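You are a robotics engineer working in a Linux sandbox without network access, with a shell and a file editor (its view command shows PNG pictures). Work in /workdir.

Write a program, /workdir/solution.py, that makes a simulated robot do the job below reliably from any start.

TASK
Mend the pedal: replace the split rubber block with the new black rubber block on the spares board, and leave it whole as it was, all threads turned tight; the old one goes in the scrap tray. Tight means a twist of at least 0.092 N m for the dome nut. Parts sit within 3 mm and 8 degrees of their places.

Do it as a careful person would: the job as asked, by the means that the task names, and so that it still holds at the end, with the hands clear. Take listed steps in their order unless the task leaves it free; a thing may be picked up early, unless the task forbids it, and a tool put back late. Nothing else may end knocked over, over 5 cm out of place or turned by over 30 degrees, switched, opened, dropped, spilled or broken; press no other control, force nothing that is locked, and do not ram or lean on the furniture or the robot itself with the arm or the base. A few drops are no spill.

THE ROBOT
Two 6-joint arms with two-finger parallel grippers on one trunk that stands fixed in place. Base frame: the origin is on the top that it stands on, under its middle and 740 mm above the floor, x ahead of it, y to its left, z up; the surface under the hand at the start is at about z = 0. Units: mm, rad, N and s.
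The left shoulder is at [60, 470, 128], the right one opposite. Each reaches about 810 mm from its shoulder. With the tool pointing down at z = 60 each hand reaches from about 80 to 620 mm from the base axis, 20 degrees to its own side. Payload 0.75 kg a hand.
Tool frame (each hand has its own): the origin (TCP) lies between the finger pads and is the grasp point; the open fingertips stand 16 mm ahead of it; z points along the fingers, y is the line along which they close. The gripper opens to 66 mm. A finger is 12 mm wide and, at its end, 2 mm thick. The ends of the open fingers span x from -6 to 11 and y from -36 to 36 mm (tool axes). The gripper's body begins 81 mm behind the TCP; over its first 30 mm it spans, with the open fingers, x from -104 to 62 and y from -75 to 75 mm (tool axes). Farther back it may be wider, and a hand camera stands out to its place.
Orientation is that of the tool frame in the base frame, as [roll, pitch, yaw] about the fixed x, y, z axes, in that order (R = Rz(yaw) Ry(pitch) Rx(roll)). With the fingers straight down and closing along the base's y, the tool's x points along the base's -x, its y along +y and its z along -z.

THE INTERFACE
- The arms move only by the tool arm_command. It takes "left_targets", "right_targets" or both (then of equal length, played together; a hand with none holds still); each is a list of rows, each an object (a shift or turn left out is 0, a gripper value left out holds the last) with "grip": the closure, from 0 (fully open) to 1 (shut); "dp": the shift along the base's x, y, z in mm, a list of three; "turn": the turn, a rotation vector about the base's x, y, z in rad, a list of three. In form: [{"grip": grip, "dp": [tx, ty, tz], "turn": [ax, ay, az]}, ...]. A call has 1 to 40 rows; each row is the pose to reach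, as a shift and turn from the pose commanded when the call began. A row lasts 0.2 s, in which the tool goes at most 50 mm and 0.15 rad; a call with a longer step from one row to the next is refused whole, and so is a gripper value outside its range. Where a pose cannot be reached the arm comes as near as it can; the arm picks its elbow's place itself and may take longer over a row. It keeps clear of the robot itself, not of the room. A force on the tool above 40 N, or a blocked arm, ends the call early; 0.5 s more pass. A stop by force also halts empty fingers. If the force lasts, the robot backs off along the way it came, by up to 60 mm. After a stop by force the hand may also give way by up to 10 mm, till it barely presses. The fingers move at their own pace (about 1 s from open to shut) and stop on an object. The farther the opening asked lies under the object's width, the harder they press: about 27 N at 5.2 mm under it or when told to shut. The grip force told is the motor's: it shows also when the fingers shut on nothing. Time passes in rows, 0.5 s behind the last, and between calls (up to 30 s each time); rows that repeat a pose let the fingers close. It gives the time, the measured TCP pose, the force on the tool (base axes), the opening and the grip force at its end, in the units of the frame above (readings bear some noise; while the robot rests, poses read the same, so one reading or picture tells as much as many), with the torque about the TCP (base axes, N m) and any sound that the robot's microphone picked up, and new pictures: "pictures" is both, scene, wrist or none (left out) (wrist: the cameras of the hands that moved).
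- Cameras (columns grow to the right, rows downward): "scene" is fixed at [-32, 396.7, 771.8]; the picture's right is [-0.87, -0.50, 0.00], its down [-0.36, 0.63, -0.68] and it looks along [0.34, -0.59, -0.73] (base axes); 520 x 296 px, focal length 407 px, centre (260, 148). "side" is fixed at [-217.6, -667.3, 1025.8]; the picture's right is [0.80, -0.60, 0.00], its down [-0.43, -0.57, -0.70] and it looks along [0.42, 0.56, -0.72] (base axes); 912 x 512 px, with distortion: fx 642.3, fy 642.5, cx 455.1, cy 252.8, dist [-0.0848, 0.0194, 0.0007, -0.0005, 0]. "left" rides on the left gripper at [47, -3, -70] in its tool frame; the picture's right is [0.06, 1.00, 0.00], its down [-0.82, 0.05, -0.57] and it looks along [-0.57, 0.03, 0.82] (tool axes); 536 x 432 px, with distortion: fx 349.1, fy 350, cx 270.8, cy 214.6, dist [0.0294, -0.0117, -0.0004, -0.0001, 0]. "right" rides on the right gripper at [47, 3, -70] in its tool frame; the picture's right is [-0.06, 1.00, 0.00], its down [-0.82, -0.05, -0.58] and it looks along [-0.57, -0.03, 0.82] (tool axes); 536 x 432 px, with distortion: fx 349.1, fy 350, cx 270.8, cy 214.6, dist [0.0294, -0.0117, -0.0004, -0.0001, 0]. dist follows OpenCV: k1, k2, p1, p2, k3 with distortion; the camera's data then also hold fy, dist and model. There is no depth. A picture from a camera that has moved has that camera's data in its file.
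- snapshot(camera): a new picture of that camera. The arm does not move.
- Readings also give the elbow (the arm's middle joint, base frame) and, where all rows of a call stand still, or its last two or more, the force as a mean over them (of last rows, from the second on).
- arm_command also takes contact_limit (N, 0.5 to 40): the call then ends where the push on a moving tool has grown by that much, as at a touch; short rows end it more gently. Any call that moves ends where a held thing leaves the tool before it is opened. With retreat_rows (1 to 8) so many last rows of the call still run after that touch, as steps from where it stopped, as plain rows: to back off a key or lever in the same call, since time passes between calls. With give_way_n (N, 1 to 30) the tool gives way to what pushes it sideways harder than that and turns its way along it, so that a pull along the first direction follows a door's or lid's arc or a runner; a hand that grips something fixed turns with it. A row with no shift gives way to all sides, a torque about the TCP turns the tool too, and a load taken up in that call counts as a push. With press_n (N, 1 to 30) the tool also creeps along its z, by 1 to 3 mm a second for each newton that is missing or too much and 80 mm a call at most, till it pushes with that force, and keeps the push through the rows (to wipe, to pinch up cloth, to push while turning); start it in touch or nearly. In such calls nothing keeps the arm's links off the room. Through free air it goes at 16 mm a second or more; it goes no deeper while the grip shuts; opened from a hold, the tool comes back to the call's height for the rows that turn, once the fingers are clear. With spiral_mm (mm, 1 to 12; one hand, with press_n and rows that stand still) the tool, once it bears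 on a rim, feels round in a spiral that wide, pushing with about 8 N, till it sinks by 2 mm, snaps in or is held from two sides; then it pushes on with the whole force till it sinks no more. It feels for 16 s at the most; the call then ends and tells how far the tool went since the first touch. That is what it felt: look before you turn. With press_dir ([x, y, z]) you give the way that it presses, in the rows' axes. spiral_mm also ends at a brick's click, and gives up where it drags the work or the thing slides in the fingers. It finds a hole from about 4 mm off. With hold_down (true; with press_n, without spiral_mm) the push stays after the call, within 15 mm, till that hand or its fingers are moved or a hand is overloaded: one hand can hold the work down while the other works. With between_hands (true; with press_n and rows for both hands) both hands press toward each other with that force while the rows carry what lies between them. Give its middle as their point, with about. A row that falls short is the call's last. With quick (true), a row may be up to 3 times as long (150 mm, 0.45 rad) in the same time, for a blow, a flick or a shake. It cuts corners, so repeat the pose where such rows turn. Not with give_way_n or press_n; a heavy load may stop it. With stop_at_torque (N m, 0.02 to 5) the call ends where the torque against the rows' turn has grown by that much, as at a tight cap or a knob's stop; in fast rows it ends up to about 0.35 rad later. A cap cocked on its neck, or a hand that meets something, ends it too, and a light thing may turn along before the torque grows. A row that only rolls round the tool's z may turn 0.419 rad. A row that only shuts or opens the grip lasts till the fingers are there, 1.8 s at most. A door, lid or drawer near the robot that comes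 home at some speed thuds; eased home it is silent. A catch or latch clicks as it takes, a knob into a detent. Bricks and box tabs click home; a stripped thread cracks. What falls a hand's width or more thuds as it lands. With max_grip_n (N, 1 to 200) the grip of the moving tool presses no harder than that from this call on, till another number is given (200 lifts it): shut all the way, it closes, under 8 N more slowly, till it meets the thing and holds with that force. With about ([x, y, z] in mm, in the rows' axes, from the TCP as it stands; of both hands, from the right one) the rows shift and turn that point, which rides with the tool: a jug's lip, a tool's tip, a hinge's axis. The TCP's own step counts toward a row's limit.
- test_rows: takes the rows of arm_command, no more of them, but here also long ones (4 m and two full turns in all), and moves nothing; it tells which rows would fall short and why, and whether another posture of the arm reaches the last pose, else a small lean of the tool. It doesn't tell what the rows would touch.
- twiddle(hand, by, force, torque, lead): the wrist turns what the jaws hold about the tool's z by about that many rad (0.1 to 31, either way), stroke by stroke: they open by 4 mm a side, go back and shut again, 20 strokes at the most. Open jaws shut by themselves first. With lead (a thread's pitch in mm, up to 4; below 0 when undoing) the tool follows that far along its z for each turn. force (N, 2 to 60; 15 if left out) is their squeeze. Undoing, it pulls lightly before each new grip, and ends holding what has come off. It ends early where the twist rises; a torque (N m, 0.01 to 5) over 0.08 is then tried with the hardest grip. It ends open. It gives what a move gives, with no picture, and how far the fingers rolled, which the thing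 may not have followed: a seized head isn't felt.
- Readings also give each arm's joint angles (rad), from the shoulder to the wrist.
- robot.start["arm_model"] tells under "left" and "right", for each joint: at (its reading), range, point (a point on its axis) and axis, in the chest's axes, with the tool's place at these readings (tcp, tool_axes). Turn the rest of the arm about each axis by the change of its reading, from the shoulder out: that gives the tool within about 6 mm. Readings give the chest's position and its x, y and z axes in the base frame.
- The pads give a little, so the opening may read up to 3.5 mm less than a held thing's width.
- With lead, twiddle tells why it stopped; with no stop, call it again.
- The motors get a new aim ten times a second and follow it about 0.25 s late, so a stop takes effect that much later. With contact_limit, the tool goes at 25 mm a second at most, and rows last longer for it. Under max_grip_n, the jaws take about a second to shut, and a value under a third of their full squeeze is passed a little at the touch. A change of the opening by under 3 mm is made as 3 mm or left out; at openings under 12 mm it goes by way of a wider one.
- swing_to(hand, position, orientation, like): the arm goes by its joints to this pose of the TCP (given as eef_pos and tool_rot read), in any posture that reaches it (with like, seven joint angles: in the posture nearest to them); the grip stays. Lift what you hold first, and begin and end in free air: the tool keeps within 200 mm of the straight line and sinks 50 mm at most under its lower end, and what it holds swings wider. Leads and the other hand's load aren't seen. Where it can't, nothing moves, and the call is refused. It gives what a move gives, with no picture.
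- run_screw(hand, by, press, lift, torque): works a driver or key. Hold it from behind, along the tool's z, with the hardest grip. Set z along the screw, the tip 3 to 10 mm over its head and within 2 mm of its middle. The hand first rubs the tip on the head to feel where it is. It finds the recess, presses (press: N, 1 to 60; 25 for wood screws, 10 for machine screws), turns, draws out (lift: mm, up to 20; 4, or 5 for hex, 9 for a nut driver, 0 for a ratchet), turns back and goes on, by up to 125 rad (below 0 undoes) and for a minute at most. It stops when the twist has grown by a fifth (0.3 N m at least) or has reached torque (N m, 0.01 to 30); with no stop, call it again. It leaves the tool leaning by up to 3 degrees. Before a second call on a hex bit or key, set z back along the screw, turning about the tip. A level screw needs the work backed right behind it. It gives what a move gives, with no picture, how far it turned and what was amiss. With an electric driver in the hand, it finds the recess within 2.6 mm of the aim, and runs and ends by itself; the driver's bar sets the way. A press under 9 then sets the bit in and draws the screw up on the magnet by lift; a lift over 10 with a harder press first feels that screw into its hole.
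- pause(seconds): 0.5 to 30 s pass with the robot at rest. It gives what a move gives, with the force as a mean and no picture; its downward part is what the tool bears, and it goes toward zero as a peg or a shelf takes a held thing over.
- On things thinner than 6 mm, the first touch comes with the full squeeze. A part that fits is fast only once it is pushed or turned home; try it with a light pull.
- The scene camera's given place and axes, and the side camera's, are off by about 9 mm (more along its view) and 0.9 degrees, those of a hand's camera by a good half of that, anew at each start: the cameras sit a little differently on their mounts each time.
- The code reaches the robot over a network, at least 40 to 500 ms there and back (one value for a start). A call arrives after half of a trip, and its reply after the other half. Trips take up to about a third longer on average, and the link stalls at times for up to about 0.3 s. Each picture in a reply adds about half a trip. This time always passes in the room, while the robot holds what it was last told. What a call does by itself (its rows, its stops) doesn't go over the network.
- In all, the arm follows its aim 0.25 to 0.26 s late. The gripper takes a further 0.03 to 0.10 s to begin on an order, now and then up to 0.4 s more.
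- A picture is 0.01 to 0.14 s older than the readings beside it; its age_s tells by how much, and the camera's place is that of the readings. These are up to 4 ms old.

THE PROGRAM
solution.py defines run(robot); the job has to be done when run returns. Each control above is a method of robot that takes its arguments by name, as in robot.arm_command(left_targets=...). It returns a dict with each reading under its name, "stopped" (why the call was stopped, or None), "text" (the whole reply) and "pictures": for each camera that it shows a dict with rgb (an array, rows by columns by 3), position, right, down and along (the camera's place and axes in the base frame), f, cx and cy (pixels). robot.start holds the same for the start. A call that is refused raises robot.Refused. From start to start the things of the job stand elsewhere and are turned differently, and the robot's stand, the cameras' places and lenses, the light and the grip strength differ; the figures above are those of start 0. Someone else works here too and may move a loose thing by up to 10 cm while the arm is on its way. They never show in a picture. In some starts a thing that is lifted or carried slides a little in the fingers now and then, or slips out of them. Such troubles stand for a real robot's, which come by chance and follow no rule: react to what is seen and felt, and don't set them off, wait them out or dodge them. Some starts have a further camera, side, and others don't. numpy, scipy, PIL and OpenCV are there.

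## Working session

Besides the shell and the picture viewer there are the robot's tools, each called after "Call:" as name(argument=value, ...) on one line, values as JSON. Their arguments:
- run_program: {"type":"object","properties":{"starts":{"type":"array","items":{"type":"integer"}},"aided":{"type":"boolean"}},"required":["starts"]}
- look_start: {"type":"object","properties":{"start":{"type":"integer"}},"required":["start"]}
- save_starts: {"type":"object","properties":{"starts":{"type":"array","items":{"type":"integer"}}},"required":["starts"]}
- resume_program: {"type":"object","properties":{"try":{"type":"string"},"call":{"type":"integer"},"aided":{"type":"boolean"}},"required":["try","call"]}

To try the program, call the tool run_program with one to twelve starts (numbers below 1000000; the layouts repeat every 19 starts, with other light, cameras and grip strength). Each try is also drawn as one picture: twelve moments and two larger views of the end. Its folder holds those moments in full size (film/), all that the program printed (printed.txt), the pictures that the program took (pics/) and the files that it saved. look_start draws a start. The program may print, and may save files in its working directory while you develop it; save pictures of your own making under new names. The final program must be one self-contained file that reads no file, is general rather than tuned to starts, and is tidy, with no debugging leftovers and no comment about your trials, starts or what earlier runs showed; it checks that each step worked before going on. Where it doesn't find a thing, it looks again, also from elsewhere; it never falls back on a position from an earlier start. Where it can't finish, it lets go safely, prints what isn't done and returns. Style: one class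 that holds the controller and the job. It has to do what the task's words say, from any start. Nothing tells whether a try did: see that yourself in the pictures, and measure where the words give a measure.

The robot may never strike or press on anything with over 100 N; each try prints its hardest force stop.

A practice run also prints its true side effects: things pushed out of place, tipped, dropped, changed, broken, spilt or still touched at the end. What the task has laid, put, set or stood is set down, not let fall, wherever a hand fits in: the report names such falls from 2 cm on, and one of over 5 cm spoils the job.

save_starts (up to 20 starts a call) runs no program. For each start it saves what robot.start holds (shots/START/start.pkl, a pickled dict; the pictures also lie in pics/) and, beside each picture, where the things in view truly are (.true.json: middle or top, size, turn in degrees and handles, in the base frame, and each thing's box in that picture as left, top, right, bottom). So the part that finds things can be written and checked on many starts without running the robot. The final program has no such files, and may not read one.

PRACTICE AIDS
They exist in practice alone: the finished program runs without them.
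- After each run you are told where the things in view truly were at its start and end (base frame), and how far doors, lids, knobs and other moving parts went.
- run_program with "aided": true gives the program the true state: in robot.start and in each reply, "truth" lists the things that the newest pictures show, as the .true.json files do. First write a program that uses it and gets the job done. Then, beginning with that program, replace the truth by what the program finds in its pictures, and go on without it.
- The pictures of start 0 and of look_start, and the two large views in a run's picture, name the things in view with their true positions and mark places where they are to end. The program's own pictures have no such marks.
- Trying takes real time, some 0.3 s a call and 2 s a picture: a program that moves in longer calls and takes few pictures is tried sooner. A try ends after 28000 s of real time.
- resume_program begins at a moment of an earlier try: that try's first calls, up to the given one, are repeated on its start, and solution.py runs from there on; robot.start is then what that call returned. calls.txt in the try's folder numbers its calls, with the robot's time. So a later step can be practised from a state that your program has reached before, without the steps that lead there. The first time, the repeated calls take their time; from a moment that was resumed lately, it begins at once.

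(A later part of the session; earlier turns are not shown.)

```bash
cd /workdir; sed -n 330,760p solution.py
```

```text
# ---------------------------------------------------------------- finding things by their colour

def painted(view, shape):
    """The pixels that a shape covers."""
    image = np.zeros(view.rgb.shape[:2], np.uint8)
    to_camera = inv(view.camera)
    for s in shape:
        P = carry(to_camera, s.points)
        P = P[P[:, 2] > 5]
        if len(P) > 2:
            corners = np.round(np.clip(pixels(view, P), -3e4, 3e4) * 8).astype(np.int32)
            cv2.fillConvexPoly(image, cv2.convexHull(corners), 1, shift=3)
    return image > 0


def grown(mask, by):
    return cv2.dilate(mask.astype(np.uint8), np.ones((2 * by + 1,) * 2, np.uint8)) > 0


def ground(view, uv, height):
    """Where a pixel's ray comes down to a height."""
    ray = view.camera[:3, :3] @ np.r_[(uv - view.centre) / view.f, 1]
    return view.camera[:3, 3] + ray * (height - view.camera[2, 3]) / min(ray[2], -.1)


def tints(view):
    """Each pixel's redness, yellowness and lightness."""
    level = np.log(cv2.GaussianBlur(view.rgb, (0, 0), 1) + np.float32(8))
    return np.dstack([level[..., 0] - level[..., 1], level[..., 1] - level[..., 2], level.mean(2)])


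def wood_tint(pictures, guess=(.27, .37, 4.8), radii=(.18, .13, .1)):
    """The tint of the table's wood in a camera's pictures: the commonest one near a guess."""
    samples = np.vstack([picture[::6, ::6].reshape(-1, 3) for picture in pictures])
    for radius in radii:
        near = samples[(norm(samples[:, :2] - guess[:2], axis=1) < radius) & (samples[:, 2] > 3.9)]
        if len(near) > 300:
            guess = np.median(near, axis=0)
    return guess


def colours(view):
    """Masks of the colours that tell the things apart, measured against the table's wood."""
    picture = tints(view)
    red, yellow, light = cv2.split(picture - np.float32(wood_tint([picture], view.arm.wood, (.07,))))
    blue, scarlet = (red + yellow < -.56) & (yellow < -.28), (red - 1.2 * yellow > .42) & (yellow < -.06)
    return {'wood': (np.hypot(red, yellow) < .14) & (light > -.7),
            'blue': blue & (light > -1),
            'red': scarlet & (light > -1),
            'any blue': blue,
            'any red': scarlet | (red > .45) & (yellow < .05),
            'dark': light < np.where(yellow < -.2, -.55, -.75),
            'grey': (red + yellow < -.22) | (yellow < -.15) & (red < .2),
            'copper': ~grown(~grown((red > .1) & (yellow > np.maximum(red - .28, -.1)) & (light > -1.5), 2), 2),
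            'white': (np.hypot(red + .18, yellow + .24) < .11) & (light > -.1)}


def filled(view, shape, cover):
    """The share of a shape's uncovered pixels that have its colour."""
    part = painted(view, shape) & ~painted(view, cover)
    return (part & colours(view)[shape[0].tone]).sum() / (part.sum() + 1)


def patches(view, tone, cover):
    """The uncovered pixels, those with a tone, and those of the plain tops that things may stand on."""
    masks = colours(view)
    clear = ~grown(painted(view, [s for s in cover if s.tone not in ('blue', 'red')]), 3)
    own, plain = masks[tone], masks['wood']
    for base in (s for s in cover if s.tone in ('blue', 'red')):
        top = painted(view, [Record(points=base.points[base.points[:, 2] > base.points[:, 2].mean()])])
        clear &= ~grown(painted(view, [base]), 3) | ~grown(~top, 3)
        bare = top & masks['any ' + base.tone]
        own, plain = own & ~bare, plain | bare
    return Record(tone=tone, clear=clear, own=own & clear, plain=plain)


def slide(view, masks, shape, T, rounds):
    """Slides a shape over the table onto the patch of its colour, and rates how well it fills it."""
    body = np.vstack([s.points for s in shape if s.tone == masks.tone])
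    middle = body.mean(0)
    window = middle + (body - middle) * 1.25 + np.sign(body - middle) * 4

    def shown(*parts):
        return painted(view, [Record(points=carry(T, points)) for points in parts])

    def centre(patch):
        m = cv2.moments(patch.view(np.uint8), True)
        return ground(view, np.array([m['m10'], m['m01']]) / m['m00'], carry(T, middle)[2])

    for left in range(rounds, -1, -1):
        seen = masks.clear & ~shown(*(s.points for s in shape if s.tone != masks.tone))
        expected, around = shown(body) & seen, shown(window) & seen
        patch = around & masks.own
        if not expected.any() or not patch.any():
            return Record(pose=T, overlap=0., share=0.)
        if left:
            T = frame((centre(patch) - centre(expected)) * (1, 1, 0)) @ T
    ring = around & ~expected
    alone = min(1, 4 * (ring & masks.plain).sum() / (ring.sum() + 1))
    return Record(pose=T, overlap=alone * (expected & patch).sum() / (expected | patch).sum(),
                  share=expected.sum() / area_of(view, carry(T, body)))


def area_of(view, points):
    uv = pixels(view, carry(inv(view.camera), points))
    return cv2.contourArea(cv2.convexHull(uv.astype(np.float32))) + 1


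def on_table(spot):
    """Whether a spot is on the part of the table where the work lies, away from the arms' feet."""
    x, y = spot[0], abs(spot[1])
    return -100 < x < FAR_EDGE and y < 480 and np.hypot(x - SHOULDER[0], y - SHOULDER[1]) > 150


def match(view, shape, rests, cover):
    """Poses on the table in which a shape fills a patch of its first solid's colour, the best first.

    rests: the ways in which it may stand, as poses over the origin.
    """
    masks, found = patches(view, shape[0].tone, cover), []
    _, _, stats, centres = cv2.connectedComponentsWithStats(grown(masks.own, 1).view(np.uint8))
    for k, rest in itertools.product(np.argsort(-stats[1:, 4])[:12] + 1, rests):
        points = carry(rest, shape[0].points)
        spot = ground(view, centres[k], points[:, 2].mean()) * (1, 1, 0)
        if on_table(spot) and .15 < stats[k, 4] / area_of(view, points + spot) < 3:
            best = max((slide(view, masks, shape, flat(*spot, yaw) @ rest, 2) for yaw in np.arange(0, PI, PI / 8)),
                       key=lambda m: m.overlap)
            for step in (PI / 16, PI / 32):
                T = best.pose
                best = max((slide(view, masks, shape, frame(T[:3, 3], turn(Z * a) @ T[:3, :3]), 2)
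                            for a in (-step, 0, step)), key=lambda m: m.overlap)
            found.append(best)
    least = .3 if masks.tone == 'copper' else .5
    return sorted((m for m in found if m.share > .3 and m.overlap > least), key=lambda m: -m.overlap)


# ---------------------------------------------------------------- a plan of the table

CELL = 4.
CELLS = np.stack(np.meshgrid(np.arange(40, 640, CELL), np.arange(-440, 480, CELL), [0.], indexing='ij'),
                 -1)[:, :, 0]


def cell_of(points):
    cells = np.clip(((points - CELLS[0, 0]) / CELL).round().astype(int), 0, np.array(CELLS.shape) - 1)
    return cells[..., 0], cells[..., 1]


def table_plan(views, covers):
    """For each cell of the table, the share of the pictures that show there wood, paper and an edge."""
    counts = np.zeros((4,) + CELLS.shape[:2], np.float32)
    for view, cover in zip(views, covers):
        masks, clear = colours(view), ~grown(painted(view, cover), 4)
        light = np.log(cv2.GaussianBlur(view.rgb, (0, 0), 1).mean(2) + 8)
        edges = grown(np.abs(light - cv2.GaussianBlur(light, (0, 0), 3)) > .06, 2)
        P = carry(inv(view.camera), CELLS)
        near = (P[..., 2] > 0) & (norm(P, axis=2) < 640)
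        uv = pixels(view, P).astype(np.float32)
        for count, mask in zip(counts, (masks['wood'], masks['white'], edges, clear)):
            count += near * cv2.remap((mask & clear).view(np.uint8), uv, None, cv2.INTER_NEAREST)
    wood, paper, edges = counts[:3] / np.maximum(counts[3], 1)
    return Record(wood=wood, paper=paper, edges=edges)


def leaflet_on(plan):
    """The pose of the standing leaflet: the foot line of the largest patch of paper."""
    paper = (plan.paper > .4) & (plan.wood < .25)
    paper = cv2.morphologyEx(paper.view(np.uint8), cv2.MORPH_OPEN, np.ones((2, 2), np.uint8))
    count, labels, stats, _ = cv2.connectedComponentsWithStats(grown(paper, 2).view(np.uint8))
    if count < 2 or stats[1:, 4].max() * CELL ** 2 < 15000:
        return None
    points = CELLS[(labels == 1 + np.argmax(stats[1:, 4])) & (paper > 0)]

    def depth(yaw):
        behind = points @ turn(Z * yaw)[:, 0]
        return behind.mean() - np.percentile(behind, 3)

    T = spun(Z, min(np.arange(-.5, .5, .02), key=depth))
    points = carry(inv(T), points)
    foot = np.percentile(points[:, 0], 2)
    return T @ flat(foot, np.percentile(points[points[:, 0] < foot + 40, 1], (1, 99)).mean())


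def board_on(plan):
    """The pose of the spares board: a rectangle of edges round plain wood."""
    edges = plan.edges * (cv2.blur(plan.wood, (5, 5)) > .6)
    around = np.mgrid[-32:33, -32:33].transpose(1, 2, 0) * CELL
    best = .25, None
    for yaw in np.arange(0, PI, PI / 60):
        out = (np.abs(around @ turn(Z * yaw)[:2, :2]) - (90, 70)).max(2)
        rim, inside = (np.float32(m / m.sum()) for m in (np.abs(out) < 5, out < -12))
        score = (cv2.filter2D(edges, -1, rim - inside, borderType=cv2.BORDER_CONSTANT)
                 * cv2.filter2D(plan.wood, -1, inside, borderType=cv2.BORDER_CONSTANT))
        if score.max() > best[0]:
            best = score.max(), flat(*CELLS.reshape(-1, 3)[np.argmax(score)], yaw)
    return best[1]


# ---------------------------------------------------------------- the job

USUAL_ERRORS = np.array([.03, .02, .02, .04, .03, .03, 4, 4, 4, .008, .008, .008])
SIGHT = np.array([-.4, 0, .917])
HEX, PITCH = PI / 3, 1.
TIGHT = .125  # N m as read at the wrist: the 0.092 that is asked for, plus the joint's friction
FIRM = .15  # what is aimed for, as long as the fingers can give it

# How a part is held, in its own frame: the fingers close along y, on a width of `across` that is `squashed` to
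# that share, and their tips pass the point at height `pinch` by `depth`; when it is upside down, the point
# `under`. Its foot lies at height `foot`. `twins` are the turns that make no difference to it, `sides` the
# further ones by which a grasp may differ, and `makeshifts` those that will do where there is little room.
NUT_HOLD = Record(across=12, squashed=1, opening=22, pinch=6., under=(0, 0, 5), depth=3., foot=0.,
                  twins=[spun(Z, k * HEX) for k in range(6)], sides=[flat()],
                  makeshifts=[spun(Z, -.35), spun(Z, .35)])
PLATE_HOLD = Record(across=28, squashed=1, opening=41, pinch=6.5, under=(-27, 0, 3), depth=3.5, foot=0.,
                    twins=[flat()], sides=[flat(), spun(Z, PI)], makeshifts=[flat(-10), flat(10)])
BLOCK_HOLD = Record(across=24, squashed=.955, opening=40, pinch=18., under=None, depth=10., foot=-33.,
                    twins=[spun(Z, k * PI / 2) @ spun(X, end) for k in range(4) for end in (0, PI)],
                    sides=[flat()], makeshifts=[])

# The ways in which things may rest on a level top, the upright one first.
NUT_RESTS = [flat(), flat(z=15.5) @ spun(X, PI), flat(z=6) @ spun(Y, PI / 2) @ flat(z=-7, yaw=PI / 2)]
PLATE_RESTS = [flat(), flat(z=10.7) @ spun(X, PI)]
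BLOCK_RESTS = [flat(z=33), flat(z=12) @ spun(Y, PI / 2)]


def sighting(view, found, shift, angle):
    """A fit as a measurement in its camera's frame, no surer than that shift and angle."""
    spread = inv(found.info + np.eye(6) * 1e-4) + np.diag([shift ** 2] * 3 + [angle ** 2] * 3)
    return Record(view=view, back=inv(found.pose) @ view.camera, weight=np.linalg.cholesky(inv(spread)).T)


class PedalJob:
    def __init__(self, robot):
        self.robot, self.reading = robot, robot.start
        self.arms = []
        for name, side in (('left', 1), ('right', -1)):
            arm = Record(name=name, side=side, shoulder=SHOULDER * (1, side, 1),
                         offsets=np.zeros(6), play=np.zeros(6), load=None, finger_fits=[], wood=None)
            read = self.motors(arm)[1]
            arm.aim = self.motors(arm)[0]
            arm.mount = arm.stated_mount = inv(read) @ make_view(robot.start['pictures'][name]).camera
            self.arms.append(arm)
        self.views, self.pedal_fits, self.pedal = [], [], flat()
        self.things = []
        self.holder = self.add('holder', HOLDER + SPINDLE + ROD_PAIR, flat())
        self.plate = self.add('end plate', PLATE, flat(z=PLATE_SEAT), PLATE_HOLD, PLATE_RESTS)
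        self.nuts = [self.add(name, NUT, flat(x, 0, NUT_SEAT, PI / 2), NUT_HOLD, NUT_RESTS)
                     for name, x in (('first dome nut', RODS), ('second dome nut', -RODS))]
        self.old, self.kept = (self.add(name, SPLIT_BLOCK, flat(x, z=BLOCK_SEAT), BLOCK_HOLD, BLOCK_RESTS)
                               for name, x in (('split block', RODS), ('sound block', -RODS)))
        self.new = self.add('new block', BLOCK, None, BLOCK_HOLD, BLOCK_RESTS)
        self.new.seat = self.old.seat
        for nut in self.nuts:
            nut.seat = flat(nut.pose[0, 3], z=NUT_FREE)
        self.tray = self.add('scrap tray', TRAY)
        self.leaflet, self.board = self.add('leaflet', LEAFLET_WITH_MARGIN), self.add('spares board', BOARD)
        self.pedal_found, self.free, self.tries = False, None, 0
        self.dice = np.random.default_rng(0)

    @property
    def doubt(self):
        """Grows when a step keeps failing: things may then lie askew, and other grasps and spots are tried."""
        return max(0, self.tries - 1)

    # ------------------------------------------------------------ what is where

    def add(self, name, shape, seat=None, hold=None, rests=(flat(),)):
        """A thing is `on` the 'table', the 'pedal' or an arm, which its pose is relative to, or not yet found.

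        seat: its pose on the pedal, if it begins there. It isn't `sure` when it has to be looked for.
        """
        self.things.append(Record(name=name, shape=shape, hold=hold, rests=rests, seat=seat, pose=seat,
                                  on=None if seat is None else 'pedal', sure=seat is not None))
        return self.things[-1]

    def holder_of(self, thing):
        return next((arm for arm in self.arms if arm.load is thing), None)

    def where(self, thing):
        if thing.on == 'arm':
            return self.tool(self.holder_of(thing)) @ thing.pose
        return self.pedal @ thing.pose if thing.on == 'pedal' else thing.pose

    def pedal_shape(self, *without):
        return [s for t in self.things if t.on == 'pedal' and not any(t is w for w in without)
                for s in placed(t.pose, t.shape)]

    def scene(self, *without):
        places = ('table', 'pedal') if self.pedal_found else ('table',)
        return POLE + [s for t in self.things if t.on in places and not any(t is w for w in without)
                       for s in placed(self.where(t), t.shape)]

    def obstacles(self, thing):
        """What is in the way of the fingers round a thing: not the top that it stands on."""
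        height = self.support(thing.pose[:3, 3], thing) if thing.on == 'table' else 0
        below = self.tray if height == 4 else self.board if height == 12 else thing
        return self.scene(thing, below) + (placed(self.tray.pose, TRAY_WALLS) if height == 4 else [])

    def hand(self, arm):
        """The hand with what it holds, in the tool's frame."""
        load = placed(arm.load.pose, arm.load.shape) if arm.load else []
        return fingers(self.width(arm)) + hand_body(self.width(arm) if load else 66) + load

    # ------------------------------------------------------------ readings

    def motors(self, arm):
        """The joint angles and the tool's pose as the motors read them."""
        R = Rotation.from_euler('xyz', self.reading[arm.name + '_tool_rot']).as_matrix()
        return (np.delete(self.reading[arm.name + '_joint angles'], 2) * MIRROR[arm.name],
                frame(self.reading[arm.name + '_eef_pos'], R))

    def tool(self, arm, motors=None, offsets=None):
        """Where the tool truly is, as far as the calibration tells."""
        q, read = motors or self.motors(arm)
        offsets = arm.offsets if offsets is None else offsets
        return forward(arm.shoulder, q + offsets) @ inv(forward(arm.shoulder, q)) @ read

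    def joints(self, arm):
        q = self.motors(arm)[0] + arm.offsets
        exact = backward(arm.shoulder, self.tool(arm), q[5])
        return q if exact is None else exact

    def width(self, arm):
        return self.reading[arm.name + '_width']

    def look(self, arm):
        view = make_view(self.robot.snapshot(camera=arm.name)['pictures'][arm.name])
        view.arm, view.motors, view.width = arm, self.motors(arm), self.width(arm)
        view.camera = self.tool(arm) @ arm.mount
        return view

    def fingers_in(self, view):
        return placed(view.camera @ inv(view.arm.mount), fingers(view.width))

    # ------------------------------------------------------------ motion

    def reset(self, arm, q):
        """Swings to a posture, after which the commanded pose is known exactly."""
        T = forward(arm.shoulder, q)
        self.reading = self.robot.swing_to(
            hand=arm.name, position=T[:3, 3].tolist(), like=np.insert(q * MIRROR[arm.name], 2, 0).tolist(),
            orientation=Rotation.from_matrix(T[:3, :3]).as_euler('xyz').tolist())
        arm.aim, arm.play = q, np.zeros(6)

    def follow(self, arm, path, width=None, until=None, **options):
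        """Plays joint angles row by row, taking up the dead band of each joint that turns back.

        Tells whether it got to the end. A stop is an error unless its reason holds the words `until`.
        """
        q, aim, play, aims = self.joints(arm), arm.aim, arm.play, []
        for goal in path:
            pushed = np.clip(play + (goal - q) / .002, -1, 1) * (np.abs(goal - q) > 1e-7)
            aim = np.clip(aim + goal - q + DEAD_BAND * (pushed - play), LOWEST - (0, 0, .06, 0, 0, 0), HIGHEST)
            q, play = goal, pushed
            aims.append(aim)
        arm.play = play
        grip = {} if width is None else {'grip': 1 - width / 66}
        for first in range(0, len(aims), 40):
            start = forward(arm.shoulder, arm.aim)
            steps = [gap(forward(arm.shoulder, aim), start) for aim in aims[first:first + 40]]
            rows = [dict(dp=step[:3].tolist(), turn=step[3:].tolist(), **grip) for step in steps]
            self.reading = self.robot.arm_command(**{arm.name + '_targets': rows}, **options)
            arm.aim = aims[first + len(steps) - 1]
            stopped = self.reading['stopped']
            if stopped and 'the measured one' in stopped:
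                arm.aim, arm.play = self.motors(arm)[0], np.zeros(6)
            if stopped and (until is None or until not in stopped):
                raise RuntimeError(f'the {arm.name} arm was stopped: {stopped}')
            if stopped:
                return False
            if 'out of reach' in self.reading['text']:
                raise RuntimeError(f'the {arm.name} arm fell short')
        return True

    def swing(self, arm, q, goal):
        """Rows from one posture to another, joint by joint."""
        poses = [forward(arm.shoulder, step) for step in np.linspace(q, goal, 5)]
        speed = 4 * np.max([norm(gap(A, B).reshape(2, 3), axis=1) for A, B in zip(poses, poses[1:])], axis=0)
        return list(np.linspace(q, goal, int(max(speed[0] / 22, speed[1] / .1)) + 2)[1:])

    def reach(self, arm, pose, roll=0.):
        q = reach_for(arm.shoulder, pose, roll)
        if q is None:
            raise RuntimeError(f'a place is out of reach of the {arm.name} arm')
        return q

    def line(self, arm, q, pose, step=20.):
        """Rows that take the tool straight from a posture to a pose."""
        start, path = forward(arm.shoulder, q), [q]
        far = norm(gap(pose, start).reshape(2, 3), axis=1)
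        for share in np.linspace(0, 1, int(max(far[0] / step, far[1] / .08)) + 2)[1:]:
            path.append(self.reach(arm, between(start, pose, share), path[-1][5]))
        return path[1:]

    def posture(self, arm, pose, lean=0.):
        """The joint angles for a pose, if the arm gets there without leaning by more than that."""
        q = reach_for(arm.shoulder, pose, most=lean)
        return q if q is not None and self.allowed(arm, q, .05) else None

    def allowed(self, arm, q, margin=0.):
        return (LOWEST + margin < q - arm.offsets).all() and (q - arm.offsets < HIGHEST - margin).all()

    def room(self, arm, path):
        """The least distance of the hand from the table and the things on it, over some postures."""
        hand, scene = self.hand(arm), self.scene() + ARM_FEET + TABLE
        return min(apart(placed(forward(arm.shoulder, q), hand), scene) for q in path)

    def route(self, arm, goal):
        """The lowest way to a posture that keeps clear of everything, or None.

        The hand turns on the way, or if need be at its start, at its end or at home.
        """
        def raised(q, level):
            T = forward(arm.shoulder, q)
            return self.line(arm, q, flat(z=level - T[2, 3]) @ T) if level > T[2, 3] else [q]

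        q, home, best = self.joints(arm), self.home(arm), (8, None)
        for way, level in itertools.product(range(4), range(130, 350, 30)):
            if best[0] >= (24 if way < 3 else 14):
                break
            up, down = raised(q, level), raised(goal, level)[::-1] + [goal]
            turning = [None, up[-1], down[0], home][way]
            stops = up[-1:] + [np.r_[turning[:5], roll] for roll in (q[5], goal[5]) if way] + down[:1]
            across = [row for a, b in zip(stops, stops[1:]) for row in self.swing(arm, a, b)]
            room = min(25, self.room(arm, up[-1:] + across))
            if room > best[0] + 1 and all(self.allowed(arm, row) for row in up[1:] + down):
                best = room, up + up[-1:] + across + down
        return best[1]
```

```bash
cd /workdir; sed -n 760,1230p solution.py
```

```text
    def travel(self, arm, goal, width=None):
        path = self.route(arm, goal)
        if path is None:
            raise RuntimeError(f'the {arm.name} hand has no free way')
        self.follow(arm, path, width)

    def go(self, arm, pose, width=None, step=20., near=.8, tries=4):
        """Goes straight to a pose, and makes up for falling short."""
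        for tried in range(1, tries + 3):
            path = self.line(arm, self.joints(arm), pose, step)
            self.follow(arm, path, width)
            off = gap(forward(arm.shoulder, path[-1]), self.tool(arm))
            if norm(off[:3]) < near and norm(off[3:]) < near / 60 or tried >= tries and norm(off[:3]) < 3.5:
                break

    def roll(self, q, to, step=.4):
        """Rows that only turn the last joint."""
        return list(np.linspace(q, np.r_[q[:5], to], int(abs(to - q[5]) / step) + 2))

    def grip(self, arm, width, **options):
        self.follow(arm, [self.joints(arm)], width, **options)

    def home(self, arm):
        return backward(arm.shoulder, pointing_down((290, 400 * arm.side, 300), -.3 * arm.side))

    def viewpoints(self, arm, target, distances, room=25):
        """Postures in which the hand's camera has a point in view, ahead of the fingers."""
        for yaw, lean, tilt, distance in itertools.product(np.arange(-PI, PI, PI / 6), (.45, .2, -.1, -.4, -.7),
                                                           (0, -.3, .3), distances):
            R = (pointing_down(target, yaw, lean) @ spun(X, tilt))[:3, :3]
            q = self.posture(arm, frame(target - R @ (arm.mount[:3, 3] + distance * SIGHT), R))
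            if q is not None and self.room(arm, [q]) > room:
                yield q

    # ------------------------------------------------------------ calibration

    def fit_fingers(self, view):
        """Finds the fingers in a picture, which tells how the camera sits on its hand."""
        arm, shape = view.arm, fingers(view.width, FINGER_END)
        expected, spread = view.camera @ inv(arm.stated_mount), (5, 5, 7, .01, .01, .01)
        starts = [view.camera @ inv(arm.mount)]
        if not arm.finger_fits:
            starts += [expected @ flat(x, y, z) for x in (-5, 5) for y in (-5, 5) for z in (-7, 7)]
        best = max((fit(view, shape, T, spread, reaches=(24, 12, 6, 3, 3), expected=expected) for T in starts),
                   key=lambda f: f.score)
        if best.score > .65:
            arm.finger_fits.append(sighting(view, best, .15, .001))
            self.calibrate()

    def calibrate(self):
        """Joint offsets and camera mounts that best explain all fits of the fingers and the pedal."""
        def unpack(x):
            return {arm.name: (part[:6], arm.stated_mount @ twist(part[6:]))
                    for arm, part in zip(self.arms, x[:24].reshape(2, 12))}

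        def misfits(x):
            errors, pedal = unpack(x), flat(x[24], x[25], 0, x[26])
            rows = [x[:24] / np.tile(USUAL_ERRORS, 2)]
            for arm in self.arms:
                tool = inv(errors[arm.name][1])
                rows += [s.weight @ untwist(s.back @ tool) for s in arm.finger_fits]
            for s in self.pedal_fits:
                offsets, mount = errors[s.view.arm.name]
                camera = self.tool(s.view.arm, s.view.motors, offsets) @ mount
                rows.append(s.weight @ untwist(s.back @ inv(camera) @ pedal))
            return np.concatenate(rows)

        start = [np.r_[arm.offsets, untwist(inv(arm.stated_mount) @ arm.mount)] for arm in self.arms]
        start = np.r_[start[0], start[1], self.pedal[:2, 3], yaw_of(self.pedal)]
        scale = np.r_[USUAL_ERRORS, USUAL_ERRORS, 10, 10, .03]
        result = least_squares(lambda step: misfits(start + step * scale), np.zeros(27), loss='soft_l1',
                               f_scale=2., max_nfev=25, ftol=1e-4)
        x = start + result.x * scale
        for arm in self.arms:
            arm.offsets, arm.mount = unpack(x)[arm.name]
        self.pedal = flat(x[24], x[25], 0, x[26])
        for view in self.views:
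            view.camera = self.tool(view.arm, view.motors) @ view.arm.mount
        return norm(result.fun[len(result.fun) - 6 * len(self.pedal_fits):].reshape(-1, 6), axis=1)

    def fit_pedal(self, view):
        """The pedal's pose as one picture shows it, or None."""
        shape, cover = self.pedal_shape(), self.fingers_in(view)
        starts = [self.pedal] + [facing(m.pose, self.pedal) for m in match(view, shape, [flat()], cover)[:2]]
        fits = [fit(view, shape, T, (30, 30, 20, .06, .06, .15), cover, (20, 12, 6, 3, 3)) for T in starts]
        masks = patches(view, 'blue', cover)
        fits = [f for f in fits if f.score > .45 and slide(view, masks, shape, f.pose, 0).overlap > .55]
        return max(fits, key=lambda f: f.score, default=None)

    def learn_arm(self, arm):
        """Looks at the pedal from many sides, and so learns the arm's errors."""
        choice = sorted(self.viewpoints(arm, carry(self.pedal, (0, 0, 80)), (210, 265, 320), 40),
                        key=lambda q: forward(arm.shoulder, q)[2, 2])
        choice = np.array(choice[:max(25, sum(forward(arm.shoulder, q)[2, 2] < -.87 for q in choice))])
        weights, chosen, misfits = (1, 1, 1, 1.5, 1.5, .4), [], None
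        far = -norm((choice - self.joints(arm)) * weights, axis=1)
        for _ in range(8):
            chosen.append(choice[np.argmax(far)])
            far = np.min([norm((choice - q) * weights, axis=1) for q in chosen], axis=0)
        for q in chosen[:1] + sorted(chosen[1:], key=lambda q: q[5]):
            if self.route(arm, q) is None:
                continue
            self.travel(arm, q)
            view = self.look(arm)
            self.views.append(view)
            found = self.fit_pedal(view)
            if found:
                self.pedal_fits.append(sighting(view, found, .35, .002))
                misfits = self.calibrate()
        self.travel(arm, self.home(arm))
        if sum(s.view.arm is arm for s in self.pedal_fits) < 3 or np.percentile(misfits, 80) > 10:
            raise RuntimeError(f'the {arm.name} hand\'s pictures of the pedal do not agree')

    # ------------------------------------------------------------ finding things

    def survey(self):
        """Pictures of the table from above."""
        views = []
        for arm in self.arms:
            self.use(arm)
            self.travel(arm, self.home(arm))
            for bearing, radius, width in ((.6, 270, 22), (.95, 300, 66), (1.4, 280, 66), (1.15, 430, 66)):
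                yaw = -arm.side * bearing
                pose = pointing_down(arm.shoulder + turn(Z * yaw) @ (radius, 0, 180), yaw, .2)
                goal = self.reach(arm, pose)
                self.follow(arm, self.swing(arm, self.joints(arm), goal) + [goal] * 2, None if arm.load else width)
                views.append(self.look(arm))
        return views

    def candidates(self, views, shape, rests, cover):
        """Where a thing may be, going by all these pictures; the likeliest first."""
        found = [m for view in views for m in match(view, shape, rests, self.fingers_in(view) + cover)]
        ranked = []
        while found:
            spots = np.array([m.pose[:2, 3] for m in found])
            near = norm(spots[:, None] - spots, axis=2) < 55
            worth = np.array([m.overlap ** 2 * min(m.share, .8) for m in found])
            group = near[np.argmax(near @ worth)]
            ranked.append(found[np.argmax(worth * group)].pose)
            found = [m for m, taken in zip(found, group) if not taken]
        return ranked

    def fit_leaflet(self, pose):
        if pose is None:
            return None
        pose = pose @ flat(-10)
        best = max((fit(view, LEAFLET, pose, (10, 25, .5, .003, .003, .06),
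                        self.fingers_in(view) + self.screens(self.leaflet), (24, 12, 6, 3)) for view in self.views),
                   key=lambda f: f.score * f.length)
        return flat(*best.pose[:2, 3], 0, yaw_of(best.pose)) @ flat(-3) if best.score > .4 else pose

    def map_table(self):
        """Finds the leaflet, the board and the free parts of the table."""
        plan = table_plan(self.views, [self.fingers_in(view) + self.scene(self.leaflet, self.board)
                                       for view in self.views])
        for thing, pose in ((self.leaflet, self.fit_leaflet(leaflet_on(plan))), (self.board, board_on(plan))):
            thing.pose, thing.on = pose, None if pose is None else 'table'
        self.free = cv2.distanceTransform(np.pad((plan.wood > .7) & (plan.edges < .4), 1).view(np.uint8),
                                          cv2.DIST_L2, 5)[1:-1, 1:-1] * CELL

    def locate_pedal(self, views):
        found = self.candidates(views, self.pedal_shape(), [flat()], POLE)
        if not found:
            raise RuntimeError('the pedal is not to be seen')
        self.pedal, self.pedal_found = facing(found[0], self.pedal), True

    def get_ready(self):
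        self.views, self.pedal_fits = [], []
        for arm in self.arms:
            self.reset(arm, self.home(arm))
        self.views = self.survey()
        for arm in self.arms:
            arm.wood = wood_tint([tints(view) for view in self.views if view.arm is arm])
        for view in sorted(self.views, key=lambda view: -view.width):
            self.fit_fingers(view)
        self.locate_pedal(self.views)
        self.map_table()
        for arm in self.arms:
            self.use(arm)
            self.learn_arm(arm)
        self.map_table()
        self.find_split_block()
        self.holder.sure = True

    def see_pedal(self, view, *without):
        """Follows the pedal in a picture from near by."""
        cover = self.fingers_in(view) + self.load_in(view)
        found = fit(view, self.pedal_shape(*without), self.pedal, (8, 8, 2, .01, .01, .04), cover, (12, 6, 3, 3),
                    flat(*self.pedal[:2, 3], 0, yaw_of(self.pedal)))
        if found.length > 30:
            if found.score < .33:
                raise RuntimeError('the pedal is not where it was')
            self.pedal = found.pose

    def load_in(self, view):
        load = view.arm.load
        return placed(view.camera @ inv(view.arm.mount) @ load.pose, load.shape) if load else []

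    def find_split_block(self):
        """Turns the pedal's frame so that its x points to the paler, perished block."""
        paler = []
        for view in self.views:
            light = np.log(view.rgb.mean(2) + 8)
            ends = [light[painted(view, placed(self.where(block), [solid(box(12, 12, -25, 15))]))
                          & ~painted(view, self.fingers_in(view) + self.scene(block, self.holder))]
                    for block in (self.old, self.kept)]
            if min(map(len, ends)) > 60:
                paler.append(np.median(ends[0]) - np.median(ends[1]))
        if not paler or abs(np.median(paler)) < .2:
            raise RuntimeError('neither block looks split')
        if np.median(paler) < 0:
            self.pedal = self.pedal @ spun(Z, PI)
        self.kept.shape = BLOCK

    def support(self, point, thing):
        """The height of the top that a thing at this point stands on."""
        for below, height in ((self.holder, 35), (self.tray, 4), (self.board, 12)):
            if below.on and below is not thing and thing is not self.tray:
                if (placed(self.where(below), below.shape)[0].planes @ np.r_[point[:2], 3, 1] < 0).all():
                    return height
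        return 0

    def screens(self, thing):
        """What may hide a loose thing, or be taken for it."""
        return self.scene(thing, self.board) + placed(self.pedal, FRAME)

    def fit_thing(self, view, thing, pose):
        """A thing's pose near a given one, with a score that is 0 if it doesn't look like being there."""
        level, hand = frame(pose[:3, 3]), self.fingers_in(view) + self.load_in(view)
        if thing.on == 'pedal':
            spread, reaches, cover = (1, 1, 4, .02, .02, .15), (8, 4, 3), self.scene(thing)
        else:
            tilt = .005 + .04 * self.doubt
            spread, reaches = (8, 8, 1 + 2 * self.doubt, tilt, tilt, .15), (20, 12, 6, 3, 3)
            cover = [s for s in self.screens(thing) if s.tone != 'red']
        found = fit(view, placed(inv(level) @ pose, thing.shape), level, spread, hand + cover, reaches)
        pose = found.pose @ inv(level) @ pose
        if thing is self.tray:
            pose = flat(*pose[:2, 3], 0, yaw_of(pose))
        fill = filled(view, placed(pose, thing.shape), hand)
        coloured = thing.on == 'pedal' or fill > (.2 if thing is self.plate else .35)
        return Record(pose=pose, score=found.score * (found.length > 18 and coloured))

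    def track(self, view, thing, poses=None, least=None):
        """Follows a thing in a picture from near by, or from the best of some poses; tells whether it is there."""
        fits = [self.fit_thing(view, thing, pose) for pose in ([self.where(thing)] if poses is None else poses)]
        found = max(fits, key=lambda f: f.score, default=Record(score=0))
        if found.score < (least or (.24 if thing.shape is NUT else .34)):
            return False
        if thing.on != 'pedal':
            thing.pose = found.pose
        elif thing.shape is NUT:
            thing.pose = flat(*thing.pose[:3, 3], yaw_of(inv(self.pedal) @ found.pose))
        else:
            thing.pose = inv(self.pedal) @ found.pose
        return True

    def examine(self, view, thing):
        """Makes out in a close picture which way up a loose nut or the plate rests, and tells whether it is there."""
        middle = carry(thing.pose, Z * 7)
        foot = flat(*middle[:2], self.support(middle, thing), yaw_of(thing.pose))
        yaws = [np.arange(0, period - .01, PI / 9) if thing.shape is NUT else [0] for period in (HEX, HEX, 2 * PI)]
        return self.track(view, thing, [foot @ spun(Z, yaw) @ rest for rest, some in zip(thing.rests, yaws)
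                                        for yaw in some], .3)

    def see(self, view, thing):
        if thing.on == 'pedal':
            self.see_pedal(view)
        elif not self.track(view, thing):
            raise RuntimeError(f'the {thing.name} is not where it was')

    def look_at(self, point, distance, which=0, across=0 * X):
        """A picture of a point from one of the handiest viewpoints, if need be from farther off.

        across: a direction that is better seen from the side.
        """
        def awkward(q):
            T = forward(arm.shoulder, q)
            return 8 * T[2, 2] + .3 * abs(q[5]) + 3 * abs(T[:3, 0] @ across)

        arms = sorted(self.arms, key=lambda arm: (arm.load is not None, norm(point - arm.shoulder)))
        for farther, arm in itertools.product((1, 1.5, 2.2), arms):
            choice = sorted(self.viewpoints(arm, point, np.array([1, 1.22]) * distance * farther, 20), key=awkward)
            for q in (choice[which % len(choice):] + choice)[:6] if choice else []:
                if self.route(arm, q):
                    self.use(arm)
                    self.travel(arm, q, None if arm.load else 66)
                    return self.look(arm)
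        raise RuntimeError('no hand gets a view')

    def find_pedal(self):
        for which in range(3):
            if which == 2:
                self.locate_pedal(self.survey())
            found = self.fit_pedal(self.look_at(carry(self.pedal, Z * 80), 265, 5 * which))
            if found:
                self.pedal, self.holder.sure = flat(*found.pose[:2, 3], 0, yaw_of(found.pose)), True
                return
        raise RuntimeError('the pedal is not to be seen')

    def inspect(self, thing, point):
        """Looks closely for a thing round a point of the table, and tells whether it is there."""
        view = self.look_at(point, 195, self.tries)
        before, last = (thing.on, thing.pose), self.where(thing)
        poses = [last] if thing.on == 'table' else []
        cover = self.fingers_in(view) + self.load_in(view) + self.screens(thing)
        for m in match(view, thing.shape, thing.rests, cover):
            ray = view.camera[:3, 3] - m.pose[:3, 3]
            raised = [(height, frame(ray / ray[2] * height) @ m.pose) for height in (35, 12, 4, 0)]
            resting = next((T for height, T in raised if self.support(T[:3, 3], thing) == height), m.pose)
            poses.append(facing(resting, last))
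        thing.on, poses = 'table', [pose for pose in poses if norm(pose[:2, 3] - point[:2]) < 130]
        found = self.track(view, thing, poses, .15 if thing.shape is NUT else thing.hold and .44 - .02 * self.tries)
        if found and thing.shape is NUT:
            found = self.examine(self.look_at(thing.pose[:3, 3], 135, self.tries), thing)
        if found and thing is self.plate:
            found = self.examine(self.look_at(thing.pose[:3, 3], 150, self.tries, thing.pose[:3, 0]), thing)
        if not found:
            thing.on, thing.pose = before
        return found

    def guesses(self, thing):
        """Points round which a thing may be: where it was last, then where new pictures suggest."""
        def was_taken(point):
            return not self.free[cell_of(point)] and not self.support(point, thing)

        if thing.on:
            spot = self.where(thing)[:3, 3]
            yield np.r_[spot[:2], self.support(spot, thing) + thing.rests[0][2, 3]]
        for fresh in (False, True)[bool(thing.on):]:
            views = self.survey() if fresh else self.views
            points = [pose[:3, 3] for pose in self.candidates(views, thing.shape, thing.rests, self.screens(thing))]
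            yield from (sorted(points, key=was_taken) if thing.on else points)[:3]

    def find(self, thing):
        """Makes sure where the pedal is, and a thing: on its rod or anywhere on the table."""
        if not self.holder.sure:
            self.find_pedal()
        if not thing.sure and thing.on == 'pedal':
            view = self.look_at(self.where(thing)[:3, 3], 150, self.tries)
            self.see_pedal(view, thing)
            thing.sure = self.track(view, thing)
        thing.sure = thing.sure or any(self.inspect(thing, point) for point in self.guesses(thing))
        if not thing.sure:
            raise RuntimeError(f'the {thing.name} is not to be seen')

    # ------------------------------------------------------------ holding things

    def take(self, arm, thing):
        """Notes that a thing is now square between the fingers."""
        T = inv(self.tool(arm)) @ self.where(thing)
        face = T[:3, np.argmax(np.abs(T[1, :3]))]
        R = turn(np.cross(face * np.sign(face[1]), Y))
        thing.pose, thing.on, arm.load = frame(T[:3, 3] * (1, 0, 1), R @ T[:3, :3]), 'arm', thing

    def leave(self, arm):
        """Notes that the held thing is now on its rod, if it is over it, or else on the table."""
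        thing, T = arm.load, self.where(arm.load)
        thing.pose, thing.on, arm.load = T, 'table', None
        T = inv(self.pedal) @ T
        if norm(gap(T, thing.seat)[:2]) < 6:
            thing.pose, thing.on = flat(*thing.seat[:3, 3], yaw_of(T)), 'pedal'

    def holds(self, arm, thing):
        return -3.6 < self.width(arm) - thing.hold.across < (6 if thing.on == 'table' or arm.load else 2.5)

    def see_load(self, view):
        """Measures how the held thing lies between the fingers, in which it may have slid or swung."""
        thing, pinch = view.arm.load, flat(z=TIP - 4)
        if not self.holds(view.arm, thing):
            raise RuntimeError(f'the {thing.name} has slipped out')
        there, inside = view.camera @ inv(view.arm.mount) @ pinch, inv(pinch) @ thing.pose
        shape = placed(np.diag([1, thing.hold.squashed, 1, 1]) @ inside, thing.shape)
        cover = self.fingers_in(view)
        spread = (2, .3, 2, .005, .02 if thing.shape is NUT else .06, .01)
        found = fit(view, shape, there, spread, cover, (12, 6, 3, 3))
        if found.score < .42:
            moves = itertools.product((-4, 0, 4), (-6, 0, 6), (-.4, -.2, 0, .2, .4))
            other = max((fit(view, shape, there @ frame((x, 0, z), turn(Y * swung)), spread, cover, (12, 6, 3, 3))
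                         for x, z, swung in moves), key=lambda f: f.score * (f.length > found.length / 2))
            found = other if other.score > max(found.score + .15, .42) else found
        thing.pose = pinch @ inv(there) @ found.pose @ inside

    def strain(self, arm, thing, pose, lift, on_rod):
        """How awkward it is for an arm to hold a thing at a pose and to rise from it; infinite if it cannot."""
        give = .12 if thing.shape is NUT else .01 if on_rod else .05
        postures = [self.posture(arm, flat(z=z) @ pose, give) for z in (0, lift)]
        if any(q is None for q in postures):
            return np.inf
        blind = on_rod * 10 * max(0, .72 + (pose @ arm.mount)[2, 2])
        return blind + 5 * (1 + pose[2, 2]) + sum(.002 * q[5] ** 2 + max(0, .9 - q[2]) ** 2 for q in postures)

    def crowding(self, pose, thing, least=6., width=None):
        """A cost for the hand's lack of room round a thing at that pose; infinite if it has too little."""
        width = thing.hold.opening if width is None else width
        scene, tips = self.obstacles(thing), placed(pose, fingers(width))
        if apart(tips, TABLE) < 0 or apart(tips, scene) < 1.5:
            return np.inf
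        body = placed(pose, hand_body(width))
        room, corners = apart(body, scene + ARM_FEET + TABLE), np.vstack([s.points for s in body])
        over_clutter = not self.free[cell_of(corners[corners[:, 2] < 50])].all()
        return max(0, 22 - room) / 5 + 2 * over_clutter if room > least else np.inf

    def best_goal(self, arm, thing, held, place, bound=np.inf):
        """The strain and the pose of the easiest of a place's goals for a thing held like that; or None."""
        base = self.where(place.base) if place.base else flat()
        tools = base @ np.array(place.goals) @ inv(held)
        least = place.costs + 5 * (1 + tools[:, 2, 2])
        best = bound, None
        for k in np.argsort(least):
            if least[k] < best[0] - .02 and -tools[k, 2, 2] > np.cos(place.steepest + .1):
                strain = place.costs[k] + self.strain(arm, thing, tools[k], place.entry + 12, place.entry > 0)
                if strain < best[0]:
                    strain += self.crowding(tools[k], thing, 8 if place.base else 20)
                if strain < best[0]:
                    best = strain, place.goals[k]
        return None if best[1] is None else best

    def lift_for(self, thing):
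        return ROD_TOP + 12 - thing.pose[2, 3] - thing.hold.foot if thing.on == 'pedal' else 25

    def grasps(self, thing, there, askew=PI):
        """Ways to grasp a thing at a pose, the plainest first: a cost, the thing's twin, and the tool's pose on that.

        askew: the largest angle between the fingers and the thing's own downward direction.
        """
        hold, loose, ways, choices = thing.hold, thing.on != 'pedal', [], []
        if abs(there[2, 2]) > .7:
            pinch = frame(hold.under) @ spun(X, PI) if there[2, 2] < 0 and hold.under else flat(z=hold.pinch)
            for twin, side, (k, makeshift), lean in itertools.product(
                    hold.twins, hold.sides, enumerate([flat()] + loose * hold.makeshifts),
                    (0, .2, -.2, .4, -.4, .6, -.6, .75, -.75)):
                ways.append((1.5 * (k > 0), twin, side @ pinch @ makeshift @ pointing_down(0 * Z, 0, lean)))
        else:
            skews = np.arange(12) * PI / 6 if thing.shape is NUT else (0, PI)
            for twin, skew, lean in itertools.product(hold.twins[:1 if thing.shape is NUT else 2], skews,
                                                      (0, .3, -.3, .52, -.52, .62, -.62, .7, -.7)):
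                T = there @ twin
                tool = pointing_down(carry(T, Z * hold.pinch), np.arctan2(T[1, 2], T[0, 2]) + skew, lean)
                ways.append((2 * abs(np.sin(skew)), twin, inv(T) @ tool @ flat(x=-3.5)))
        tilts = (0, -1, 1) if loose and thing is not self.plate else (0,)
        for (cost, twin, grasp), tilt, depth in itertools.product(ways, tilts, (hold.depth, hold.depth / 3)):
            grasp = grasp @ spun(X, .25 * tilt) @ flat(z=depth - TIP)
            if (there @ twin @ grasp)[2, 2] < -.7 and -grasp[2, 2] >= np.cos(askew):
                cost += 2 * abs(tilt) + 1 - depth / hold.depth + self.doubt * self.dice.random() / 2
                choices.append((cost, twin, grasp))
        return sorted(choices, key=lambda choice: choice[0])

    def can_grasp(self, thing, there, askew=PI):
        """Whether a plain grasp would get at a loose thing at that pose."""
        tools = (there @ twin @ grasp for cost, twin, grasp in self.grasps(thing, there, askew) if cost < 2)
        return any(min(self.strain(arm, thing, tool, 25, False) for arm in self.arms) < np.inf
                   and self.crowding(tool, thing, 15) < np.inf for tool in tools)

    def best_grasp(self, thing, place):
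        """The arm, the twin of the thing and the tool's pose on it that best take it to a place; or None."""
        there, best, goals = self.where(thing), (np.inf, None), {}
        for cost, twin, grasp in self.grasps(thing, there):
            tool = there @ twin @ grasp
            if cost + 5 * (1 + tool[2, 2]) < best[0]:
                cost += self.crowding(tool, thing)
            for arm in self.arms * bool(cost + 5 * (1 + tool[2, 2]) < best[0]):
                strain = cost + self.strain(arm, thing, tool, self.lift_for(thing), thing.on == 'pedal')
                key = arm.name, (grasp.round(3) + 0.).tobytes()
                if strain < best[0] - .05 and key not in goals:
                    goals[key] = self.best_goal(arm, thing, inv(grasp), place, best[0] - strain)
                if goals.get(key) and strain + goals[key][0] < best[0]:
                    best = strain + goals[key][0], (arm, twin, grasp)
        return best[1]
```

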